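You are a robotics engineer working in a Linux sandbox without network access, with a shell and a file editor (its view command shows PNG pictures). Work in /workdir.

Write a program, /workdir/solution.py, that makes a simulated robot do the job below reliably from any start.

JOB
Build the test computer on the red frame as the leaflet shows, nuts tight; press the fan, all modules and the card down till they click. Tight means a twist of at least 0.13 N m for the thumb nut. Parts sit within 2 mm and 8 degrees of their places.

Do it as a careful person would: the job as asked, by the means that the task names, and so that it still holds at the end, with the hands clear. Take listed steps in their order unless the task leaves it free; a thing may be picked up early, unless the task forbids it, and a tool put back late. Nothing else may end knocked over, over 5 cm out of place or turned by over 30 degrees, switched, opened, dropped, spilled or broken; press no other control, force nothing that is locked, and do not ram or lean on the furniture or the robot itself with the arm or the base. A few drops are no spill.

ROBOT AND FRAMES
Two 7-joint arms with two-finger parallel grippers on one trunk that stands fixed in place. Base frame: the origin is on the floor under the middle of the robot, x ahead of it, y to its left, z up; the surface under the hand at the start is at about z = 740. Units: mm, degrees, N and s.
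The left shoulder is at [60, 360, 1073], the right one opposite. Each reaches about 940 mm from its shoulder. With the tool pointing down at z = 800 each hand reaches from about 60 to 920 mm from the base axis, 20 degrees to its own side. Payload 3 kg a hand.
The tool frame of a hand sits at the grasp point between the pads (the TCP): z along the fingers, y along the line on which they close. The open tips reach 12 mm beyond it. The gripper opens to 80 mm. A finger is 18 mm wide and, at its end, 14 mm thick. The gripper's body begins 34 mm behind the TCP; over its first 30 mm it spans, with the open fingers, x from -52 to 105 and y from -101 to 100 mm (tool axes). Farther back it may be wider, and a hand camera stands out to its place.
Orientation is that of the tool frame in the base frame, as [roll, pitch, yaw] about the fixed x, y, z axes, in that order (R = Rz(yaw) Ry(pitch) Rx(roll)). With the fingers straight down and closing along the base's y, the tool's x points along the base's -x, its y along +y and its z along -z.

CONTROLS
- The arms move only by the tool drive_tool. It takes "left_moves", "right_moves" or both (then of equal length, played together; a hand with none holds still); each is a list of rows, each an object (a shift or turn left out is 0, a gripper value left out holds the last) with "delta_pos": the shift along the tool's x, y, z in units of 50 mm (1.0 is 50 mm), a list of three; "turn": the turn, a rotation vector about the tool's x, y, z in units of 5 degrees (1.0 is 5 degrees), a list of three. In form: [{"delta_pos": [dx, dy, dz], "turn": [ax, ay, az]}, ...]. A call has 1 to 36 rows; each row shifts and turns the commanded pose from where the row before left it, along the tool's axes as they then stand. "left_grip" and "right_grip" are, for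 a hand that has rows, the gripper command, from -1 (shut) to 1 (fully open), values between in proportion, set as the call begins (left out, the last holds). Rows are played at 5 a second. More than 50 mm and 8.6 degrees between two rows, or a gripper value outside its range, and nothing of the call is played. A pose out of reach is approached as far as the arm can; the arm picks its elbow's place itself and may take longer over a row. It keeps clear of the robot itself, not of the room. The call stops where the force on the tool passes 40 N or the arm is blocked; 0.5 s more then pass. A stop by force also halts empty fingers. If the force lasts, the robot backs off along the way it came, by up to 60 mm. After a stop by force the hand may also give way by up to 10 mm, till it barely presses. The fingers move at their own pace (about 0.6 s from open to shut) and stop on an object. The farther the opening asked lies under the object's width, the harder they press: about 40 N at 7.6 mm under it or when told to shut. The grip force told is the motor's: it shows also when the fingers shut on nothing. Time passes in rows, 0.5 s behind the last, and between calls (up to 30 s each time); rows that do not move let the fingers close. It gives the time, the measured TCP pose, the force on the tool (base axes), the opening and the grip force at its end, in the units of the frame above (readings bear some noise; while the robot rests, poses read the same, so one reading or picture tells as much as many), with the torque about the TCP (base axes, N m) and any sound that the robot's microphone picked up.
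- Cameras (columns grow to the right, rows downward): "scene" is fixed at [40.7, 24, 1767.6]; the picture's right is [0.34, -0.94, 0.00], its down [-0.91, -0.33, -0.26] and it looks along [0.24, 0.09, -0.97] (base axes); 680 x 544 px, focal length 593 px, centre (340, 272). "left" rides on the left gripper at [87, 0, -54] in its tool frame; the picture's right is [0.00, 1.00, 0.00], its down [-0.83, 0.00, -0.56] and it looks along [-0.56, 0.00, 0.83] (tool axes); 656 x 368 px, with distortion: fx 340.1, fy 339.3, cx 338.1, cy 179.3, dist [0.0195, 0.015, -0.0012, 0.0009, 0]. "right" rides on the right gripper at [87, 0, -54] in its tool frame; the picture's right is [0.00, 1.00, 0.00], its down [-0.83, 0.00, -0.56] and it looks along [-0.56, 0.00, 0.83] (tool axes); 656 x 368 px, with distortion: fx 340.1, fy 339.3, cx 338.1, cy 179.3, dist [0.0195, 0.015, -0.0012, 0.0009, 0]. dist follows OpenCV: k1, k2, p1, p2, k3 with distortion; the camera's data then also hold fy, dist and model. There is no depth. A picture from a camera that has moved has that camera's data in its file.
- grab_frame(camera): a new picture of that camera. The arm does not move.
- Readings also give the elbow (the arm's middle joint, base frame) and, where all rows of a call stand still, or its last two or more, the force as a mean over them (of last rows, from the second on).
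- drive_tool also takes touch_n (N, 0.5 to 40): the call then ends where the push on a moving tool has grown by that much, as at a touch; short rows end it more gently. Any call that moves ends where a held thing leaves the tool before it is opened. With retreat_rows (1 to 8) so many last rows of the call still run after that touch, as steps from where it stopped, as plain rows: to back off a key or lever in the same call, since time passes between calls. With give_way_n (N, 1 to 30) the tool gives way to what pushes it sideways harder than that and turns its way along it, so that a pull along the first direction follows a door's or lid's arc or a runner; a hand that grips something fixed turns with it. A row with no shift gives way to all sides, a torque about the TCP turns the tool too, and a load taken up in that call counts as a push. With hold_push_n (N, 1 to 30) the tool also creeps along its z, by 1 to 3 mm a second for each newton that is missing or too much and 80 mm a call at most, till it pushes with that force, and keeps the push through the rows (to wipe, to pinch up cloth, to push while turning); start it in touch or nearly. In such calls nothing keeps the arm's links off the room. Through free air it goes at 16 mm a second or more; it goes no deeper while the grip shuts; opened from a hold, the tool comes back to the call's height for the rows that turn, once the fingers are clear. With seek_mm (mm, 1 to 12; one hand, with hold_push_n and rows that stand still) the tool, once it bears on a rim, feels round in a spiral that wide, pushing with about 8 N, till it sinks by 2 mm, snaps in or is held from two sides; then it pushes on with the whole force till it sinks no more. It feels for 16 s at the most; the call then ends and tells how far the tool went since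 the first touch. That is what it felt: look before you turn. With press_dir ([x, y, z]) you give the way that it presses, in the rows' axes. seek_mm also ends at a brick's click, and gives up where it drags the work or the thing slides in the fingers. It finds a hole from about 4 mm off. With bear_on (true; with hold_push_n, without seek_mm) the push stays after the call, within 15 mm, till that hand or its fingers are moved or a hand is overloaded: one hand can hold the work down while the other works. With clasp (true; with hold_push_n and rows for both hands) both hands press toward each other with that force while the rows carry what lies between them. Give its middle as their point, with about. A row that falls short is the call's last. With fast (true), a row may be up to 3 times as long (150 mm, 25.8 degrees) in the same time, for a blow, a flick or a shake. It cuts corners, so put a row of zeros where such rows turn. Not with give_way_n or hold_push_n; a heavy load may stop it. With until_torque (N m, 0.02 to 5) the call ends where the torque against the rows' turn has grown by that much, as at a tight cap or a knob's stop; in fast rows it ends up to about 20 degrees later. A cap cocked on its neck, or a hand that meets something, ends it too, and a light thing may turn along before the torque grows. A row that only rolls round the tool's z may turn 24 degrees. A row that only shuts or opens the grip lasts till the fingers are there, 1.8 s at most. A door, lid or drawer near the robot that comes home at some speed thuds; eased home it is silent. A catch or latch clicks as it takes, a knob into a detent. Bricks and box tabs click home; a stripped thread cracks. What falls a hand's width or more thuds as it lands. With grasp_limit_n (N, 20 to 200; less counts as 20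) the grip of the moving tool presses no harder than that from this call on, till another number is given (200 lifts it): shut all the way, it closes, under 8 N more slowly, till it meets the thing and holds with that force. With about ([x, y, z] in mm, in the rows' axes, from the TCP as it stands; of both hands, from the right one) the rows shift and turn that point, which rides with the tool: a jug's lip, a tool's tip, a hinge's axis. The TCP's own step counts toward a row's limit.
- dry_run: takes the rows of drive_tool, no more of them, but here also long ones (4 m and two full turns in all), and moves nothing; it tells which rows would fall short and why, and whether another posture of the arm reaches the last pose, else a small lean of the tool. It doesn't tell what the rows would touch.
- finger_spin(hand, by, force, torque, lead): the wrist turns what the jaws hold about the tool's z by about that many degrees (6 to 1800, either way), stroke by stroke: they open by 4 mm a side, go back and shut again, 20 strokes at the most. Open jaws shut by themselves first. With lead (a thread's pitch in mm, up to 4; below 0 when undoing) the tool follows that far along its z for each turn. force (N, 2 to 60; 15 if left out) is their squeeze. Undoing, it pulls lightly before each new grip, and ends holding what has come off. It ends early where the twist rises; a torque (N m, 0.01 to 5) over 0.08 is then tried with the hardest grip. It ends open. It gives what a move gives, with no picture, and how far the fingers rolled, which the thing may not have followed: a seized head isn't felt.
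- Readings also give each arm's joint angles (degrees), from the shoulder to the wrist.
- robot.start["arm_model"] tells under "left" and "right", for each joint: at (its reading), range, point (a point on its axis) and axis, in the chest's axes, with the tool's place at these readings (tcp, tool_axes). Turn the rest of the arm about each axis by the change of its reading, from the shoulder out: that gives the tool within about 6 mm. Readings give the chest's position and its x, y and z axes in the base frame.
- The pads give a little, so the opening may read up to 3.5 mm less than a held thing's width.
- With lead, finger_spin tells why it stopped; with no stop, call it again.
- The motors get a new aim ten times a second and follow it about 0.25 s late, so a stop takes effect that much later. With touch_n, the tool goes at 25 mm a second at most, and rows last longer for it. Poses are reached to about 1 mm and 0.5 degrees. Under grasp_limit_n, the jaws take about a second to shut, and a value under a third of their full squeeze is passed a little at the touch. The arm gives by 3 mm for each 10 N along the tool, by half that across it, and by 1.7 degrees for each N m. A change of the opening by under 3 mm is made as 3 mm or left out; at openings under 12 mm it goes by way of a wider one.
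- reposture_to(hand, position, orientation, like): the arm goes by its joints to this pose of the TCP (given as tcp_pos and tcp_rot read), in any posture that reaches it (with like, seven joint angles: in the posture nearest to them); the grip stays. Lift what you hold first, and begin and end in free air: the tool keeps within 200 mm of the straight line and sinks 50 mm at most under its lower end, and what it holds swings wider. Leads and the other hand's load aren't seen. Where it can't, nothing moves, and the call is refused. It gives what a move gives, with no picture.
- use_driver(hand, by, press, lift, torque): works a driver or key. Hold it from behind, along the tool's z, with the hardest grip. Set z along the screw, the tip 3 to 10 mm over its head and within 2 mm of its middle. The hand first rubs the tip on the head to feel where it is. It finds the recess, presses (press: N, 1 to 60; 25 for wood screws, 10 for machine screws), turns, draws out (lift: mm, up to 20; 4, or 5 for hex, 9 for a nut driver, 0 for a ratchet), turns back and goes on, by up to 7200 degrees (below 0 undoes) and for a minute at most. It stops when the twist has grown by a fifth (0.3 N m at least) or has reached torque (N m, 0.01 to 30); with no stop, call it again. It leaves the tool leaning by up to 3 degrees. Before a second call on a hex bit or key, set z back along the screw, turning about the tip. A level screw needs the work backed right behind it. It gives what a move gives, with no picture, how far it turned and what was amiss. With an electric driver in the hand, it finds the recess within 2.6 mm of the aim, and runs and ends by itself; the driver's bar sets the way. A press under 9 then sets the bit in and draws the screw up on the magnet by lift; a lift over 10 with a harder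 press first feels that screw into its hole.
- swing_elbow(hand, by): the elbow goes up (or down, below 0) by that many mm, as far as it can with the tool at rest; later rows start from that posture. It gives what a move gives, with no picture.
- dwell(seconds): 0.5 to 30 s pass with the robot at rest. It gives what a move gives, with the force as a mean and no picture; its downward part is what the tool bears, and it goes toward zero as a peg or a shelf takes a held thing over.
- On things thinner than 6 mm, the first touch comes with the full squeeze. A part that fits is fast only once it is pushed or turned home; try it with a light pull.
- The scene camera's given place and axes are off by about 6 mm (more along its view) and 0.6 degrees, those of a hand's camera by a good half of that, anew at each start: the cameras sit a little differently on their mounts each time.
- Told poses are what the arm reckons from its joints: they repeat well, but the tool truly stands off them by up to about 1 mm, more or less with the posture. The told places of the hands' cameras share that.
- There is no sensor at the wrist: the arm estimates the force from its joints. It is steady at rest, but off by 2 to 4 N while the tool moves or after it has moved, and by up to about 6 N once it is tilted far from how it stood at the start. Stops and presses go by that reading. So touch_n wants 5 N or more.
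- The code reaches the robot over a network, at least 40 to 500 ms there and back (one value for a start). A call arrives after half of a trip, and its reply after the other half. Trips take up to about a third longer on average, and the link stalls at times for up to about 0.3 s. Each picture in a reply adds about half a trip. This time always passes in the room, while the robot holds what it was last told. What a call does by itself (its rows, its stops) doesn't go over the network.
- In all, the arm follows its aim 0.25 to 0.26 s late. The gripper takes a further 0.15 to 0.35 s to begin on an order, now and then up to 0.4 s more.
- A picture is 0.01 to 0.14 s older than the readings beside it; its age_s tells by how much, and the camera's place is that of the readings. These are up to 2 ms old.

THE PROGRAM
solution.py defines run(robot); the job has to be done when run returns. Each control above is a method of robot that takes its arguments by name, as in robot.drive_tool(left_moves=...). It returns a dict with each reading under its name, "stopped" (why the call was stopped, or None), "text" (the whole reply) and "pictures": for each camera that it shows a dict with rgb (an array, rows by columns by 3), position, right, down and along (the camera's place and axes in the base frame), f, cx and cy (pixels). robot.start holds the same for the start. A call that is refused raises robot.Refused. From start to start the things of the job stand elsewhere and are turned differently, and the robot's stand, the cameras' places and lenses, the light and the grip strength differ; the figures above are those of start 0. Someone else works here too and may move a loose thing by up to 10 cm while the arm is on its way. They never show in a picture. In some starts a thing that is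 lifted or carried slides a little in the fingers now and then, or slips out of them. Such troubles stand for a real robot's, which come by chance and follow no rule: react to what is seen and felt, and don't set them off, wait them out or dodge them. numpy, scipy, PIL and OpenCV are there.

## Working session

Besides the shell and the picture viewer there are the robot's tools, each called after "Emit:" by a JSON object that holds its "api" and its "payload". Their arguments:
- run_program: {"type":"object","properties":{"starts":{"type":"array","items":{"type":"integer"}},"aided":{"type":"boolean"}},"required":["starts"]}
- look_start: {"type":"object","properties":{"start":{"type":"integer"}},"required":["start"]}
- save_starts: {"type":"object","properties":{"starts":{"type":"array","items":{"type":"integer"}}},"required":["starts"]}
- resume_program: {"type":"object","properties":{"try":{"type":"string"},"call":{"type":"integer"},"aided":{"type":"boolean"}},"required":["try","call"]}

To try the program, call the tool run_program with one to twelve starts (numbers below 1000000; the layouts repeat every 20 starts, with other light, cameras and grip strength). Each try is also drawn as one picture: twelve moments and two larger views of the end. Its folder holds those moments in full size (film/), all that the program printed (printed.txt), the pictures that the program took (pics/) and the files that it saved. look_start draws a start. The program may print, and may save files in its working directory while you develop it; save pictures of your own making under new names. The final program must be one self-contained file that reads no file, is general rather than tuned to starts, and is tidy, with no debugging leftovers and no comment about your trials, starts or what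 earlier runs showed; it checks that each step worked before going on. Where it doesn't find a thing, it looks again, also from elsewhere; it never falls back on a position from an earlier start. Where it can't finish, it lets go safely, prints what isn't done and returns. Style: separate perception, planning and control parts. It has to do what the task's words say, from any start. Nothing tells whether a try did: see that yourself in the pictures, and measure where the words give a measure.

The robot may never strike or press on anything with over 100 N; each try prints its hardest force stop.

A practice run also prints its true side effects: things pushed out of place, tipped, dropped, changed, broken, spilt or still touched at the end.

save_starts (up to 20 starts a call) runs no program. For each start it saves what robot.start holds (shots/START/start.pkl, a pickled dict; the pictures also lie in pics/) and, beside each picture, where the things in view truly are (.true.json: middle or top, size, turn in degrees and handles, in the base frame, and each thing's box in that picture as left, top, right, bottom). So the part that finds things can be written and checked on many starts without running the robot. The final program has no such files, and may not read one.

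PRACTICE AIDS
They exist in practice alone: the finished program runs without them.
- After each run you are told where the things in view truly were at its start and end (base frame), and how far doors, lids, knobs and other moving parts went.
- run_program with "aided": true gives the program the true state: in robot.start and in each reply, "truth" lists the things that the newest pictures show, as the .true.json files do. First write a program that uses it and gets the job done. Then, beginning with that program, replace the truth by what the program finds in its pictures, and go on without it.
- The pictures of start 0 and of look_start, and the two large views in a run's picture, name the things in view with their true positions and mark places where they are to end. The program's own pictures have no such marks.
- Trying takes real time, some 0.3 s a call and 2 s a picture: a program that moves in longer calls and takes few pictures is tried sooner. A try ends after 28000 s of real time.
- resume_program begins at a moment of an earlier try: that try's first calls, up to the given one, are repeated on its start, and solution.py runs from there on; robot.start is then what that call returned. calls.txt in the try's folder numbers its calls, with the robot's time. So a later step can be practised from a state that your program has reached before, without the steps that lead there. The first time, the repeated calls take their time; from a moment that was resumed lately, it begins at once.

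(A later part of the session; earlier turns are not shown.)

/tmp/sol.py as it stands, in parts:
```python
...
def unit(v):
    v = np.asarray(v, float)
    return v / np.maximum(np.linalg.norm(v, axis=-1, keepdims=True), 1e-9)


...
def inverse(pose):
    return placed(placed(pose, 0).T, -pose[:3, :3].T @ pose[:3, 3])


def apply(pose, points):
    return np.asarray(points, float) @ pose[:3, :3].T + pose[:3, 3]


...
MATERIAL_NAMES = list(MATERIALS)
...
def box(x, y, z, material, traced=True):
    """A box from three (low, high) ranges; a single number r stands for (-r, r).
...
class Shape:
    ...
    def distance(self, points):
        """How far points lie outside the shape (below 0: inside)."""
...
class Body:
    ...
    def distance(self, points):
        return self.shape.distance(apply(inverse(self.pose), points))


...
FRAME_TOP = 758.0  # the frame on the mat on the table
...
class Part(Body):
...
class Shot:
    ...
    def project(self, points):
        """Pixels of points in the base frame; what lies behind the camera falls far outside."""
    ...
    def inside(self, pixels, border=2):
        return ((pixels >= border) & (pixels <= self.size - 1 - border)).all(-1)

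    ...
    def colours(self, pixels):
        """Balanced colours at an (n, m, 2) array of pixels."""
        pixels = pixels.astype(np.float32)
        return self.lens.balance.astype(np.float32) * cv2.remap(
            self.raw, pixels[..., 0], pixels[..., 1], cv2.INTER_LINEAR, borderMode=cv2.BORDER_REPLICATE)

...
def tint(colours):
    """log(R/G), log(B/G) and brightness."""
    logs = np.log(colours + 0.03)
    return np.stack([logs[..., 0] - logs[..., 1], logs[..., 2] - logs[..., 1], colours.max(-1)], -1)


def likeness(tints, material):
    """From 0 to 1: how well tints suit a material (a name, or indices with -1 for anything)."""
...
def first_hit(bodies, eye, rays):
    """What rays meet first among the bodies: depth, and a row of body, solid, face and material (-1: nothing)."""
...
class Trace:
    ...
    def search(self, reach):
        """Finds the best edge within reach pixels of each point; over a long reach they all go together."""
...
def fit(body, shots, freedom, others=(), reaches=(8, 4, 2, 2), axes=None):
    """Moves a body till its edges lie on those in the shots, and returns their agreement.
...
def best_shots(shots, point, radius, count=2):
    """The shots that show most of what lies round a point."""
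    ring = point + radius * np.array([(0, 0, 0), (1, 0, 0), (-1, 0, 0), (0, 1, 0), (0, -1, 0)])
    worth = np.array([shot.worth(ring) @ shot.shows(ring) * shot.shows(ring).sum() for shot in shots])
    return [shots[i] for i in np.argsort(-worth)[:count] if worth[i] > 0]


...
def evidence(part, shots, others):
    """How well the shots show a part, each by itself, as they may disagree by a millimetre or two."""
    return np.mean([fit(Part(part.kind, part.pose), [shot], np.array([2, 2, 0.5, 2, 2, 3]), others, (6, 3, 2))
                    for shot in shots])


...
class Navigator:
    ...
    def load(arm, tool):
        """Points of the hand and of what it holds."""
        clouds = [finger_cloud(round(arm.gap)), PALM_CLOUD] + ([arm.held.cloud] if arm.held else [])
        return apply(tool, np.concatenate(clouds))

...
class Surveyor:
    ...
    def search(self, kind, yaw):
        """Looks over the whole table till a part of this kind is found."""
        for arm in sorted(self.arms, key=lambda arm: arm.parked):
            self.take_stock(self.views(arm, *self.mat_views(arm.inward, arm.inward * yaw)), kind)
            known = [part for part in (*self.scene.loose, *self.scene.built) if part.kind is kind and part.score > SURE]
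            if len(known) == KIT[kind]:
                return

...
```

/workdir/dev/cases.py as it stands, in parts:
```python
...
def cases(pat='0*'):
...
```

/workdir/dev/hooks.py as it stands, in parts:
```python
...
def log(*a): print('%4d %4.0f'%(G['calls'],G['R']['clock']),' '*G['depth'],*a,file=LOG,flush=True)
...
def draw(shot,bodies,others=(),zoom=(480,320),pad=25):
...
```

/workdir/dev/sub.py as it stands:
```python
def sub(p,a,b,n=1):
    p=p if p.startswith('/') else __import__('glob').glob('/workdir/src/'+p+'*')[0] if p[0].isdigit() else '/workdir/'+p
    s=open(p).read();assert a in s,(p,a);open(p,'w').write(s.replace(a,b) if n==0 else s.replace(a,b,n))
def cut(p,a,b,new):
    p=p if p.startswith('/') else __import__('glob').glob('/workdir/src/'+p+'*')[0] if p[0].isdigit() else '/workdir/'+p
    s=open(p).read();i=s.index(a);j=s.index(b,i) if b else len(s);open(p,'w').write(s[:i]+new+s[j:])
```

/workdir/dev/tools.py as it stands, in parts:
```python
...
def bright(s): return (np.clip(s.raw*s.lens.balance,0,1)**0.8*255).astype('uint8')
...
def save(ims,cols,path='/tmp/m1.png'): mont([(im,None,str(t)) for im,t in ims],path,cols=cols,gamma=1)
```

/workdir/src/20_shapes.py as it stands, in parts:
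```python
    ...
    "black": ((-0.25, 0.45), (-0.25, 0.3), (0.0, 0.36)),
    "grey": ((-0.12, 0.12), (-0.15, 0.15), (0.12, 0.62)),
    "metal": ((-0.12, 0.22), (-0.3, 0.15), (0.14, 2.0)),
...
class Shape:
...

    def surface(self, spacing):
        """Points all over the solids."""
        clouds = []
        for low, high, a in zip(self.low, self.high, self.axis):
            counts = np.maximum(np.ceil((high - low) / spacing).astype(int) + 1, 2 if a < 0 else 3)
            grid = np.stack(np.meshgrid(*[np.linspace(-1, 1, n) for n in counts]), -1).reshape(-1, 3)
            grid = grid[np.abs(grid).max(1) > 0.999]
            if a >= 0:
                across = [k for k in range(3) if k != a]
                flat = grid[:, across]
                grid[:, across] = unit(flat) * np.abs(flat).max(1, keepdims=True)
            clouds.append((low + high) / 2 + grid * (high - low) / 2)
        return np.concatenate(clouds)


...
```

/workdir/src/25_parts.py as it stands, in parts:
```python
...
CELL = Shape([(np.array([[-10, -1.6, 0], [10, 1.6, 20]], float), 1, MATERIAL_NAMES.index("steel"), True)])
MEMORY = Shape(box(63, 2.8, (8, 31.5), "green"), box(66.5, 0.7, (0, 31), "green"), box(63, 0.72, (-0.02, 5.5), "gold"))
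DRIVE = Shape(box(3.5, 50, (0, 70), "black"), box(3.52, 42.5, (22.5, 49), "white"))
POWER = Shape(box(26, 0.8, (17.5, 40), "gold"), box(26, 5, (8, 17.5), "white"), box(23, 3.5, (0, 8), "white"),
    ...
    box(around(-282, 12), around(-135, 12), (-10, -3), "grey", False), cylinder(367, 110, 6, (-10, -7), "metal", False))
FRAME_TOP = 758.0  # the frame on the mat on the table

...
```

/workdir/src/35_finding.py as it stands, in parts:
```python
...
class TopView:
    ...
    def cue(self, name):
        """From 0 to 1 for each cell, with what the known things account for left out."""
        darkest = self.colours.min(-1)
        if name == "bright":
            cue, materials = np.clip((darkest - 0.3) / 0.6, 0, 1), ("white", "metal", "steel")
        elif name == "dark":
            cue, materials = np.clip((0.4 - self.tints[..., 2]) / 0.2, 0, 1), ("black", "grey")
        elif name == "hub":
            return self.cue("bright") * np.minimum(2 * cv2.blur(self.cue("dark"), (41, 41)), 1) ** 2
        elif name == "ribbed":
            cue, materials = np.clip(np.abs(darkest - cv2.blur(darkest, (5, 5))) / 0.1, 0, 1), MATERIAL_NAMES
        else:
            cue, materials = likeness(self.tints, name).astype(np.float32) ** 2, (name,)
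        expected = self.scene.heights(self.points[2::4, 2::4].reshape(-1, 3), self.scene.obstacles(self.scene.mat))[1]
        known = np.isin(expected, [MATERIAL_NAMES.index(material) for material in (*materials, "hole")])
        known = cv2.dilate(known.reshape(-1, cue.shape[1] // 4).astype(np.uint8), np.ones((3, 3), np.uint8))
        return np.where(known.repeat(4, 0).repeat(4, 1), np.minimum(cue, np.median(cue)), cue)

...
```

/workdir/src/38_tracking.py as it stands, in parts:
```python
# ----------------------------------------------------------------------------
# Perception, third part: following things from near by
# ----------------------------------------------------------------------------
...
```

View /tmp/m1.png

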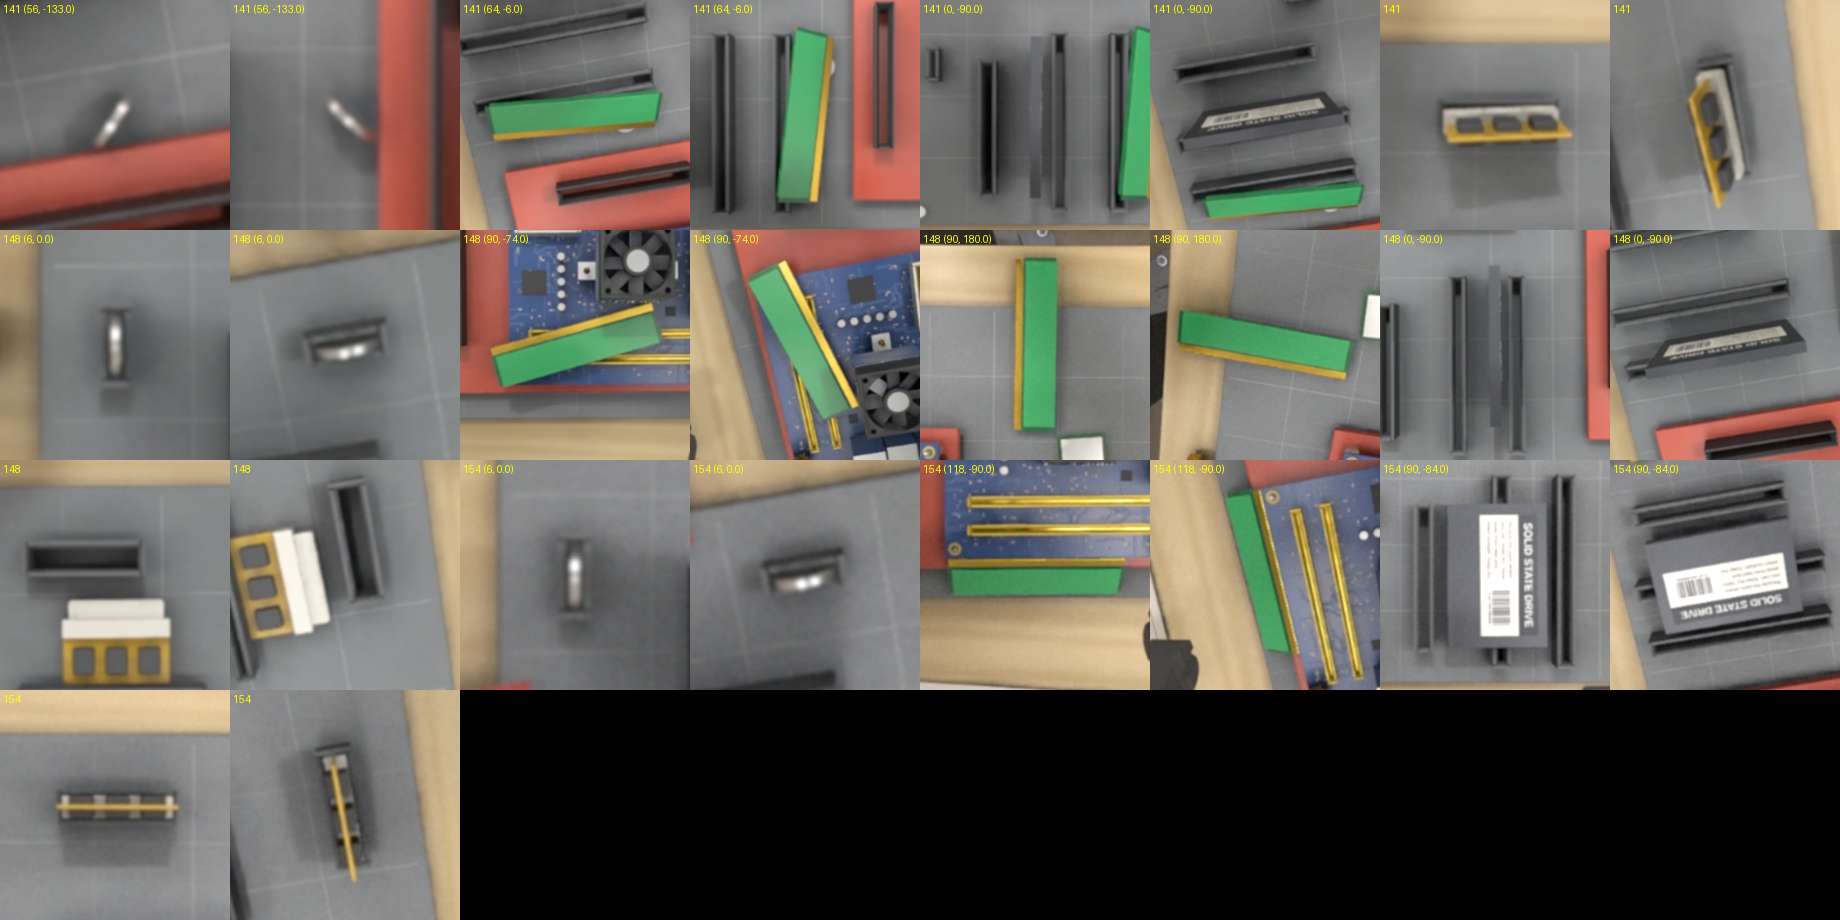

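```bash
cd /workdir && sed -n 22,74p src/30_vision.py; cat src/00_head.py
```

```text
        self.raw = cv2.GaussianBlur(np.asarray(picture["rgb"])[..., :3].astype(np.float32) / 255, (0, 0), 0.6)
        self.size = np.array(self.raw.shape[1::-1])
        self.told = frame_from(picture["down"], picture["along"], picture["position"])
        self.focal = np.array([picture["f"], picture.get("fy", picture["f"])], float)
        self.centre = np.array([picture["cx"], picture["cy"]], float)
        self.distortion = np.array(picture.get("dist", np.zeros(5)), float)

    def seen_from(self, tool):
        """The same shot with a tool's axes in place of the base's."""
        shot = copy.copy(self)
        shot.told, shot.tool = inverse(tool) @ self.told, inverse(tool) @ self.tool
        shot.riders = [Body(rider.shape, inverse(tool) @ rider.pose) for rider in self.riders]
        return shot

    @property
    def pose(self):
        return self.told @ self.lens.offset

    @property
    def eye(self):
        return self.pose[:3, 3]

    def project(self, points):
        """Pixels of points in the base frame; what lies behind the camera falls far outside."""
        local = apply(inverse(self.pose), points)
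        flat = np.clip(local[..., :2] / np.maximum(local[..., 2:], 1e-3), -3, 3)
        x, y, square = flat[..., 0], flat[..., 1], (flat ** 2).sum(-1)
        k1, k2, p1, p2, k3 = self.distortion
        gain = 1 + square * (k1 + square * (k2 + square * k3))
        bent = np.stack([x * gain + 2 * p1 * x * y + p2 * (square + 2 * x * x),
                         y * gain + 2 * p2 * x * y + p1 * (square + 2 * y * y)], -1)
        return np.where(local[..., 2:] > 20, bent * self.focal + self.centre, -1e4)

    def rays(self, pixels):
        """Directions in the base frame, scaled to a depth of 1."""
        flat = cv2.undistortPoints(((np.asarray(pixels, float) - self.centre) / self.focal).reshape(-1, 1, 2),
                                   np.eye(3), self.distortion).reshape(-1, 2)
        return np.c_[flat, np.ones(len(flat))] @ self.pose[:3, :3].T

    def inside(self, pixels, border=2):
        return ((pixels >= border) & (pixels <= self.size - 1 - border)).all(-1)

    def shows(self, points):
        """Which points lie in the picture and are not hidden by the hand."""
        inside = self.inside(self.project(points), 4)
        inside[inside] = first_hit(self.riders, self.eye, points[inside] - self.eye)[0] > 1
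        return inside

    def worth(self, points):
        """How well the shot shows points: best from near by and from straight above."""
        rays = points - self.eye
        return self.shows(points) * unit(rays)[:, 2] ** 4 / np.linalg.norm(rays, axis=1)

"""Builds the test computer on the red frame, as the leaflet shows."""

import copy
import functools
import itertools

import cv2
import numpy as np
from scipy.spatial.transform import Rotation
```

```bash
cd /workdir && cat > src/36_strays.py <<'E'
# ----------------------------------------------------------------------------
# Perception, third part: finding a part that has fallen, whatever its pose
# ----------------------------------------------------------------------------

class Clues:
    """What a shot says for or against each material at half its resolution, beyond what the scene accounts for."""

    def __init__(self, shot, scene):
        self.shot, self.focal, self.half = shot, shot.focal[0] / 2, shot.size // 8 * 2
        u, v = np.meshgrid(*[np.arange(-half, half) / self.focal for half in self.half])
        self.rays = np.stack([u, v, np.ones_like(u)], -1) @ shot.pose[:3, :3].T
        pixels = shot.project(shot.eye + 100 * self.rays)
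        tints = tint(cv2.blur(shot.colours(pixels), (1, 1)))
        bodies = [scene.mat, *scene.bodies, scene.leaflet, *shot.riders]
        self.depth, what = (np.reshape(values, (*self.half[::-1], -1)).repeat(2, 0).repeat(2, 1)
                            for values in first_hit(bodies, shot.eye, self.rays[::2, ::2].reshape(-1, 3)))
        likes, explained = [likeness(tints, material) for material in MATERIAL_NAMES], np.zeros(u.shape)
        for on_mat, material in itertools.product((False, True), range(len(likes))):
            where, like = ((what[..., 0] == 0) == on_mat) & (what[..., 3] == material), likes[material]
            if on_mat and where.any():
                like = self.like_ground(tints, np.median(tints[where], 0))
            explained = np.maximum(explained, like * cv2.dilate(where.astype(np.uint8), np.ones((3, 3), np.uint8)))
        telling = shot.inside(pixels) & (what[..., 0] >= 0) & (what[..., 0] <= len(scene.bodies))
        self.gains = ((np.array(likes) - explained - 0.1) * telling).astype(np.float32)
        self.gains[:, [0, -1]] = self.gains[:, :, [0, -1]] = 0

    @staticmethod
    def like_ground(tints, usual):
        """How well tints suit the mat or the table, which may be in the shade but are not much brighter."""
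        light = np.log(tints[..., 2] / usual[2] + 0.01)
        off = (((tints - usual)[..., :2] / 0.12) ** 2).sum(-1) + (np.maximum(light - 0.12, 0) / 0.15) ** 2
        return (1 - np.clip(-light - 0.15, 0, 0.5)) / (1 + off)

    def support(self, points, normals, materials):
        """How much the shot gains from each of many poses of a part, given by the points of its skin."""
        local = apply(inverse(self.shot.pose), points)
        facing = np.maximum(-(normals * unit(points - self.shot.eye)).sum(-1), 0)
        cells = local[..., :2] * self.focal / np.maximum(local[..., 2:], 1) + self.half + 0.5
        u, v = np.moveaxis(np.clip(cells, 0, 2 * self.half - 1).astype(int), -1, 0)
        return 4 * (facing * self.gains[materials, v, u] * (local[..., 2] < self.depth[v, u, 0] + 5)).mean(-1)


class Dragnet:
    """Tries thousands of poses of a part wherever the shots show something new, and improves the best."""

    def __init__(self, shots, scene):
        self.scene, self.clues = scene, [Clues(shot, scene) for shot in shots]
        self.random = np.random.default_rng(0)
        self.corner = scene.mat.pose[:2, 3] - (300, 600)
        grid = np.stack(np.meshgrid(np.arange(0, 600, 2.5), np.arange(0, 1200, 2.5), indexing="ij"), -1)
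        heights, materials = scene.heights(grid.reshape(-1, 2) + self.corner, [scene.mat, *scene.bodies])
        hollow = materials == MATERIAL_NAMES.index("hole")
        self.ground = np.where(hollow, np.minimum(heights, FRAME_TOP - 10), heights).reshape(grid.shape[:2])

    def clearance(self, points):
        """How high points lie over what is under them."""
        cells = np.clip(((points[..., :2] - self.corner) / 2.5 + 0.5).astype(int), 0, np.array(self.ground.shape) - 1)
        return points[..., 2] - self.ground[cells[..., 0], cells[..., 1]]

    def worth(self, skin, turns, middles):
        """How well the shots bear poses out, less what it counts against them to hover or to cut into things."""
        points, normals, materials = skin
        points, normals = points @ turns.transpose(0, 2, 1) + middles[:, None], normals @ turns.transpose(0, 2, 1)
        clearance = self.clearance(points)
        return (sum(clues.support(points, normals, materials) for clues in self.clues) / len(self.clues)
                - np.clip(-clearance / 3 - 0.5, 0, 1).mean(1) - np.clip(clearance.min(1) - 3, 0, 30) / 40)

    def cast(self, kind, skin, count):
        """Random turns and middles of a part, each with a point of its skin where a shot has that material to spare."""
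        points, _, materials = skin
        stances = np.array([stance[:3, :3] for stance, _ in kind.stances])[self.random.integers(len(kind.stances), size=count)]
        tilts = self.random.normal(size=(count, 3)) * self.random.choice([0, 10, 25, 70], (count, 1))
        tilts[:, 2] = 0
        turns = (Rotation.from_euler("z", self.random.uniform(0, 360, (count, 1)), degrees=True)
                 * Rotation.from_rotvec(tilts, degrees=True)).as_matrix() @ stances
        middles, anchors = np.zeros((count, 3)), self.random.integers(len(points), size=count)
        for (number, clues), material in itertools.product(enumerate(self.clues), np.unique(materials)):
            rows = np.flatnonzero((np.arange(count) % len(self.clues) == number) & (materials[anchors] == material))
            odds = np.maximum(cv2.blur(clues.gains[material], (2, 2)), 0).astype(float).ravel() ** 3 + 1e-9
            cells = self.random.choice(len(odds), len(rows), p=odds / odds.sum())
            rays, cloud = clues.rays.reshape(-1, 3)[cells], points @ turns[rows].transpose(0, 2, 1)
            middle = clues.shot.eye + rays * np.minimum(clues.depth.ravel()[cells], 900)[:, None]
            middle -= cloud[np.arange(len(rows)), anchors[rows]]
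            for _ in range(2):
                rise = -np.quantile(self.clearance(cloud + middle[:, None]), 0.03, axis=1, keepdims=True)
                middle += rays * rise / np.minimum(rays[:, 2:], -0.3)
            middles[rows] = middle
        return turns, middles

    def catch(self, kind):
        """The likeliest poses of a part, each with its worth."""
        skin, radius = kind.shape.skin, kind.shape.radius
        turns, middles = self.cast(kind, skin, 6000)
        worth = self.worth(skin, turns, middles)
        for kept, rounds, stride in ((400, 4, 0.16), (120, 8, 0.1), (40, 16, 0.05), (12, 24, 0.025)):
            best = np.argsort(-worth)[:kept]
            turns, middles, worth = turns[best], middles[best], worth[best]
            for _ in range(rounds):
                steps = self.random.normal(size=(5 * kept, 6)) * stride * (self.random.random((5 * kept, 6)) < 0.5)
                tried = (Rotation.from_rotvec(steps[:, 3:]).as_matrix() @ turns.repeat(5, 0),
                         middles.repeat(5, 0) + steps[:, :3] * (10 + radius / 2))
                values = self.worth(skin, *tried)
                rows = values.reshape(kept, 5).argmax(1) + 5 * np.arange(kept)
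                better = values[rows] > worth
                turns[better], middles[better], worth[better] = (new[rows[better]] for new in (*tried, values))
        poses = np.tile(np.eye(4), (len(worth), 1, 1))
        poses[:, :3, :3], poses[:, :3, 3] = turns, middles - turns @ kind.shape.bounds.mean(0)
        return sorted(zip(worth, poses), key=lambda entry: -entry[0])
E
cat > dev/e.py <<'E'
from sub import *
sub('20','''    def surface(self, spacing):''','''    @functools.cached_property
    def skin(self):
        """Points spread evenly over the outside, as seen from the middle, with their normals and materials."""
        random, middle, hits = np.random.default_rng(0), self.bounds.mean(0), []
        for direction in unit(random.normal(size=(200, 3))):
            eye = middle + 1e4 * direction
            rays = middle + np.cross(direction, random.uniform(-self.radius, self.radius, (60, 3))) - eye
            depth, solid, _ = self.cast(eye, rays)
            hits += [(*eye + t * ray, i) for t, ray, i in zip(depth, rays, solid) if t < np.inf]
        hits = random.permutation(hits)[:240]
        points = hits[:, :3]
        normals = unit(np.transpose([self.distance(points + step) - self.distance(points - step) for step in 0.01 * np.eye(3)]))
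        return points - middle, normals, self.material[hits[:, 3].astype(int)]

    def surface(self, spacing):''')
sub('25','box(63, 0.72, (-0.02, 5.5), "gold")','box(66.52, 0.72, (-0.02, 6), "gold")')
sub('38','Perception, third part','Perception, fourth part')
E
dev/py dev/e.py
cat > dev/t_stray.py <<'E'
from cases import *
def job(c):
    shots,scene,held=load(c['name']);k=c['kind'];t0=time.time()
    D=Dragnet(shots,scene);t1=time.time();R=D.catch(k);t2=time.time();ims=[]
    w,pose=R[0];p=Part(k,pose);near=best_shots(shots,p.middle,0.6*k.shape.radius,3)
    q=Part(k,pose);e=fit(q,near,np.array([3,3,3,5,5,5]),scene.bodies,(6,4,3,2)) if near else 0
    for s in near[:1]: ims.append((draw(s,[q],scene.bodies,zoom=1,pad=20),''))
    s='%s %s w%.2f %.2f e%.2f t%d '%(c['run'][-3:],k.name[:6],w,R[-1][0],e,q.tilt)
    if c['true']: s+='%s %s T%s'%((p.middle-c['true'][0]).round(),(q.middle-c['true'][0]).round(),c['true'][1])
    else: s+='%s at %s'%(q.middle.round(),c['at'])
    return s+' %.0f+%.0fs'%(t1-t0,t2-t1),ims
if __name__=='__main__':
    from multiprocessing import Pool
    cv2.setNumThreads(1)
    C=[c for c in cases(sys.argv[1]) if len(sys.argv)<3 or re.search(sys.argv[2],c['run'][-3:]+c['kind'].name)];I=[]
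    for s,ims in Pool(2).imap(job,C): print(s,flush=True);I+=[(cv2.resize(im,None,fx=230/max(im.shape),fy=230/max(im.shape)),s[:10]) for im,_ in ims]
    save(I,8)
E
timeout 560 dev/py dev/t_stray.py 035 2>&1 | tail -50
```

```text
141 spacer w1.05 1.05 e0.01 t119 [-89.  -7.  -7.] [-90.  -7.  -7.] T0 1+2s
141 thumb  w0.64 0.61 e0.47 t27 [ 0.  1. -1.] [-0.  1. -2.] T90 1+2s
141 proces w0.98 0.97 e0.02 t30 [-120.  -66.   -4.] [-120.  -65.   -4.] T0 1+2s
141 clock  w0.67 0.67 e0.11 t115 [-206.   77.  -12.] [-208.   76.  -11.] T56 1+2s
141 heat s w0.98 0.92 e0.10 t46 [  -9. -118.    5.] [  -9. -118.    6.] T10 1+2s
141 fan w0.66 0.64 e0.21 t45 [-152.   69.    8.] [-151.   66.   11.] T0 1+2s
141 memory w0.02 0.00 e0.00 t48 [-237.  205.    5.] [-237.  205.    5.] T0 1+2s
141 memory w1.29 1.25 e0.80 t63 [-2.  1. -2.] [ 1.  1. -0.] T64 1+2s
141 drive w0.30 0.28 e0.15 t99 [  9.  -6. -17.] [  8.  -6. -20.] T0 1+1s
141 card w1.66 1.64 e0.77 t82 [ 366. -192.  746.] at [ 365. -194.  778.] 0+1s
141 power  w0.68 0.63 e0.03 t100 [ 340. -227.  750.] at [ 423. -289.  887.] 1+2s
145 spacer w0.82 0.81 e0.22 t124 [-108. -134.   -7.] [-111. -134.   -6.] T90 1+1s
148 spacer w1.07 1.06 e0.02 t115 [-91.  23.  -8.] [-89.  23.  -9.] T0 1+2s
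148 board w0.97 0.91 e0.72 t6 [-5. -3. -1.] [-0. -0.  0.] T7 1+2s
148 thumb  w0.82 0.80 e0.40 t20 [ 2. -2.  0.] [ 0. -4. -6.] T90 1+2s
148 proces w1.03 1.01 e0.69 t2 [-1. -0.  3.] [-0.  0.  3.] T0 1+2s
148 clock  w1.04 1.04 e0.11 t65 [ -21. -105.  -13.] [ -21. -104.  -15.] T6 1+2s
148 heat s w0.59 0.57 e0.09 t39 [-101.  -71.   -1.] [-101.  -70.    0.] T5 1+2s
148 fan w0.59 0.57 e0.15 t11 [-155.   38.   -6.] [-154.   36.   -6.] T0 1+2s
148 memory w1.43 1.38 e0.68 t85 [ 0. -1. -2.] [-0.  1. -2.] T90 1+2s
148 memory w1.54 1.51 e0.73 t84 [0. 0. 0.] [0. 0. 1.] T90 1+2s
148 drive w0.24 0.22 e0.28 t32 [ -82. -231.   -6.] [ -82. -232.   -5.] T0 1+2s
148 card w1.58 1.56 e0.73 t87 [ 306. -174.  753.] at [ 307. -173.  844.] 0+1s
148 power  w0.94 0.91 e0.76 t89 [ 364. -223.  753.] at [ 331. -223.  917.] 1+2s
154 spacer w0.71 0.70 e0.46 t128 [-145.   63.   -8.] [-146.   63.   -7.] T0 0+1s
154 board w0.96 0.91 e0.61 t8 [ 6. -7. -1.] [-0. -1. -1.] T9 0+2s
154 thumb  w1.02 1.01 e0.75 t18 [-1. -0. -1.] [-2. -0. -3.] T180 1+2s
154 proces w1.01 0.98 e0.75 t1 [-1. -0.  0.] [-1. -0.  1.] T0 0+2s
154 clock  w1.09 1.08 e0.23 t76 [ -68. -104.  -15.] [ -69. -105.  -15.] T6 1+2s
154 heat s w0.66 0.65 e0.12 t10 [-119.  -38.   -5.] [-117.  -37.   -3.] T0 1+2s
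154 fan w0.60 0.58 e0.12 t10 [ -13. -121.   -7.] [ -14. -122.  -11.] T0 0+2s
154 memory w1.24 1.16 e0.70 t107 [ 1.  0. -0.] [ 2.  0. -1.] T118 1+2s
154 drive w0.29 0.25 e0.15 t91 [ -2.  -4. -10.] [-1. -5. -5.] T90 1+2s
154 card w1.66 1.65 e0.78 t95 [ 541. -260.  750.] at [ 545. -251.  877.] 0+2s
154 power  w0.72 0.66 e0.07 t106 [ 239. -139.  747.] at [ 322. -139.  858.] 1+2s
```

```bash
cd /workdir && cat > /tmp/a.py <<'E'
from cases import *
C=cases('035');ims=[]
for key,m in (('141clock','steel'),('154clock','steel'),('154drive','black')):
    c=[c for c in C if (c['run'][-3:]+c['kind'].name).startswith(key)][0]
    shots,scene,held=load(c['name'])
    for s in shots[:2]:
        K=Clues(s,scene);g=K.gains[MATERIAL_NAMES.index(m)]
        ims+=[(cv2.resize(bright(s),(456,256)),key),(cv2.resize(np.clip(np.stack([-g,g,0*g],-1)*255,0,255).astype('uint8'),(456,256)),m)]
save(ims,4)
E
dev/py /tmp/a.py
```

```text
(no output)
```

View /tmp/m1.png

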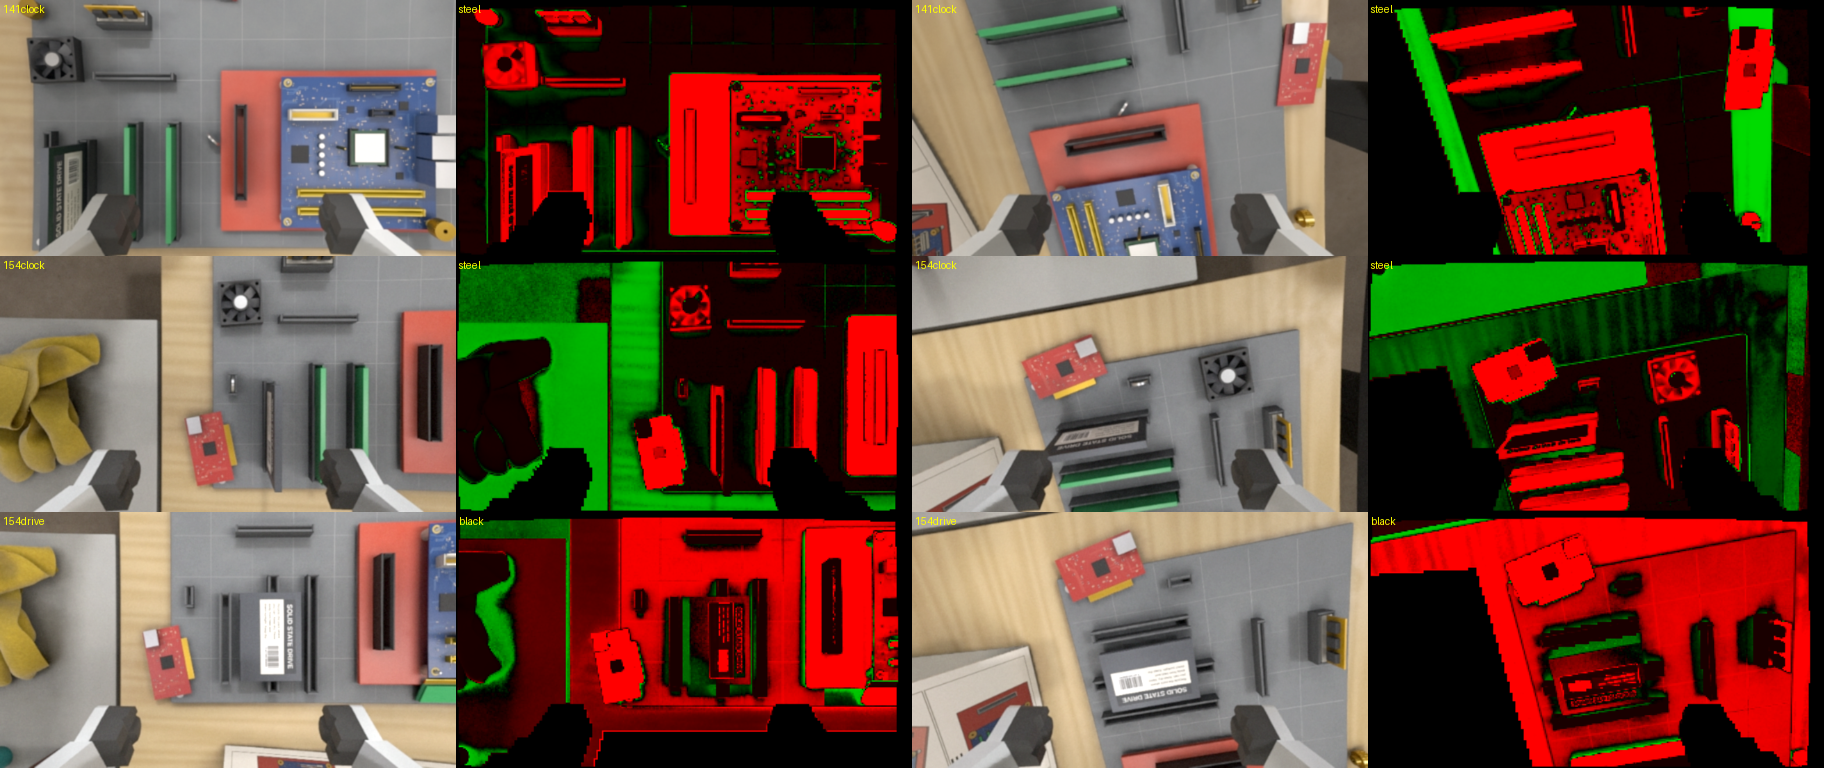

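```bash
cd /workdir && cat > dev/e.py <<'E'
from sub import *
sub('36','''        tints = tint(cv2.blur(shot.colours(pixels), (1, 1)))
''','''        tints = tint(shot.colours(pixels))
''')
sub('36','''        likes, explained = [likeness''','''        ground = apply(inverse(scene.mat.pose), shot.eye + self.rays * np.minimum(self.depth, 1e4))[..., :2]
        telling = shot.inside(pixels) & (what[..., 0] <= len(scene.bodies)) & ((ground > TABLE[0]) & (ground < TABLE[1])).all(-1)
        likes, explained = [likeness''')
sub('36','''            if on_mat and where.any():
                like = self.like_ground(tints, np.median(tints[where], 0))''','''            if on_mat and (where & telling).any():
                like = self.like_ground(tints, np.median(tints[where & telling], 0))''')
sub('36','''        telling = shot.inside(pixels) & (what[..., 0] >= 0) & (what[..., 0] <= len(scene.bodies))
''','')
sub('36','''            best = np.argsort(-worth)[:kept]
            turns, middles, worth = turns[best], middles[best], worth[best]
''','''            order = np.argsort(-worth)
            sorts = np.round(np.c_[middles / (4 + radius / 4), 2 * turns[:, 2], 2 * np.abs(turns[:, :2] @ kind.along)])
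            best = order[np.sort(np.unique(sorts[order], axis=0, return_index=True)[1])[:kept]]
            turns, middles, worth, kept = turns[best], middles[best], worth[best], len(best)
''')
sub('36','''        return sorted(zip(worth, poses), key=lambda entry: -entry[0])
''','''        return sorted(zip(worth, poses), key=lambda entry: -entry[0])

    def find(self, kind):
        """Parts at the likeliest poses, fitted to the edges in the shots and scored by them."""
        found, others = [], self.scene.bodies
        for worth, pose in self.catch(kind):
            part = Part(kind, pose)
            near = best_shots([clues.shot for clues in self.clues], part.middle, 0.6 * kind.shape.radius, 3)
            if near and worth > 0:
                fit(part, near, np.array([4, 4, 4, 8, 8, 8]), others, (12, 6, 4, 3, 2))
                part.score = evidence(part, near, others)
                part.worth = worth
                found.append(part)
        return found
''')
sub('25','''FRAME_TOP = 758.0''','''TABLE = np.array([(-520, -238), (438, 220)])  # the part of the table where things may lie
FRAME_TOP = 758.0''')
sub('25','DRIVE = Shape(box(3.5, 50, (0, 70), "black")','DRIVE = Shape(box(3.5, 50, (0, 70), "dark")')
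sub('20','''    "grey": (''','''    "dark": ((-0.45, 0.3), (-0.25, 0.3), (0.0, 0.41)),
    "grey": (''')
sub('35','''("black", "grey")''','''("black", "dark", "grey")''')
sub('dev/t_stray.py','''R=D.catch(k);t2=time.time();ims=[]
    w,pose=R[0];p=Part(k,pose);near=best_shots(shots,p.middle,0.6*k.shape.radius,3)
    q=Part(k,pose);e=fit(q,near,np.array([3,3,3,5,5,5]),scene.bodies,(6,4,3,2)) if near else 0
''','''R=sorted(D.find(k),key=lambda p:-p.score);t2=time.time();ims=[]
    if not R: return c['run']+k.name+' none',[]
    q=R[0];near=best_shots(shots,q.middle,0.6*k.shape.radius,3)
''')
sub('dev/t_stray.py',''' w%.2f %.2f e%.2f t%d '%(c['run'][-3:],k.name[:6],w,R[-1][0],e,q.tilt)
    if c['true']: s+='%s %s T%s'%((p.middle-c['true'][0]).round(),(q.middle-c['true'][0]).round(),c['true'][1])''',''' w%.2f e%.2f t%d '%(c['run'][-3:],k.name[:6],q.worth,q.score,q.tilt)
    o=[p for p in R if np.linalg.norm(p.middle-q.middle)>12];s+='rival w%.2f e%.2f '%(o[0].worth,o[0].score) if o else ''
    if c['true']: s+='%s T%s'%((q.middle-c['true'][0]).round(),c['true'][1])''')
E
dev/py dev/e.py; timeout 560 dev/py dev/t_stray.py 035 2>&1 | tail -50
```

```text
141 spacer w0.75 e0.73 t172 [1. 1. 2.] T0 1+3s
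141 thumb  w0.60 e0.51 t11 [ 1.  2. -3.] T90 1+3s
141 proces w0.63 e0.78 t2 [1. 0. 2.] T0 0+3s
141 clock  w0.46 e0.23 t89 [-206.  -59.   -9.] T56 1+2s
141 heat s w0.77 e0.46 t40 rival w0.78 e0.38 [-2.  1. -3.] T10 1+4s
141 fan w0.56 e0.74 t1 [ 1.  1. -0.] T0 0+4s
141 memory w0.01 e0.22 t60 rival w0.01 e0.00 [-248.  182.   14.] T0 1+2s
141 memory w1.22 e0.80 t63 rival w1.14 e0.55 [ 1.  1. -0.] T64 1+5s
141 drive w0.27 e0.24 t101 rival w0.26 e0.22 [ -3. -10. -16.] T0 1+4s
141 card w1.51 e0.75 t82 [ 366. -192.  747.] at [ 365. -194.  778.] 0+4s
141 power  w0.14 e0.24 t70 rival w0.16 e0.19 [ 592. -304.  782.] at [ 423. -289.  887.] 0+3s
145 spacer w0.39 e0.70 t90 [ 0. -0. -1.] T90 1+3s
148 spacer w0.75 e0.76 t170 [ 1. -1.  2.] T0 1+3s
148 board w0.84 e0.78 t6 rival w0.90 e0.77 [-0. -0.  0.] T7 1+17s
148 thumb  w0.80 e0.45 t26 [ 0. -5. -6.] T90 1+4s
148 proces w1.01 e0.72 t6 [-0. -0.  2.] T0 1+3s
148 clock  w0.28 e0.23 t89 rival w0.31 e0.22 [  0. -34. -11.] T6 0+2s
148 heat s w0.33 e0.58 t9 rival w0.29 e0.39 [-1. -2. -3.] T5 1+4s
148 fan w0.48 e0.70 t0 [ 0. -0.  0.] T0 0+4s
148 memory w1.30 e0.68 t86 rival w1.21 e0.54 [-0.  1. -2.] T90 1+8s
148 memory w1.18 e0.77 t77 rival w1.39 e0.58 [-1.  0.  4.] T90 1+4s
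148 drive w0.17 e0.30 t23 rival w0.20 e0.29 [15. -6. 11.] T0 1+4s
148 card w1.35 e0.76 t87 [ 306. -174.  753.] at [ 307. -173.  844.] 0+4s
148 power  w0.88 e0.76 t89 [ 364. -223.  753.] at [ 331. -223.  917.] 1+4s
154 spacer w0.75 e0.75 t179 [-0. -0.  1.] T0 1+3s
154 board w0.92 e0.78 t171 rival w0.93 e0.74 [  2.  -4. -29.] T9 1+16s
154 thumb  w1.03 e0.74 t16 [-1. -1. -3.] T180 1+3s
154 proces w0.95 e0.79 t3 [-1. -0.  2.] T0 0+3s
154 clock  w0.25 e0.34 t74 rival w0.24 e0.29 [-113.  -16.  -10.] T6 1+2s
154 heat s w0.35 e0.45 t21 rival w0.37 e0.36 [3. 4. 9.] T0 1+4s
154 fan w0.54 e0.69 t1 rival w0.53 e0.31 [-0. -0.  2.] T0 0+4s
154 memory w1.09 e0.75 t108 rival w1.07 e0.51 [2. 0. 0.] T118 1+7s
154 drive w0.36 e0.66 t94 rival w0.42 e0.16 [0. 3. 2.] T90 0+3s
154 card w1.37 e0.79 t95 [ 541. -260.  750.] at [ 545. -251.  877.] 1+3s
154 power  w0.14 e0.24 t153 rival w0.13 e0.23 [ 512. -138.  775.] at [ 322. -139.  858.] 1+3s
```

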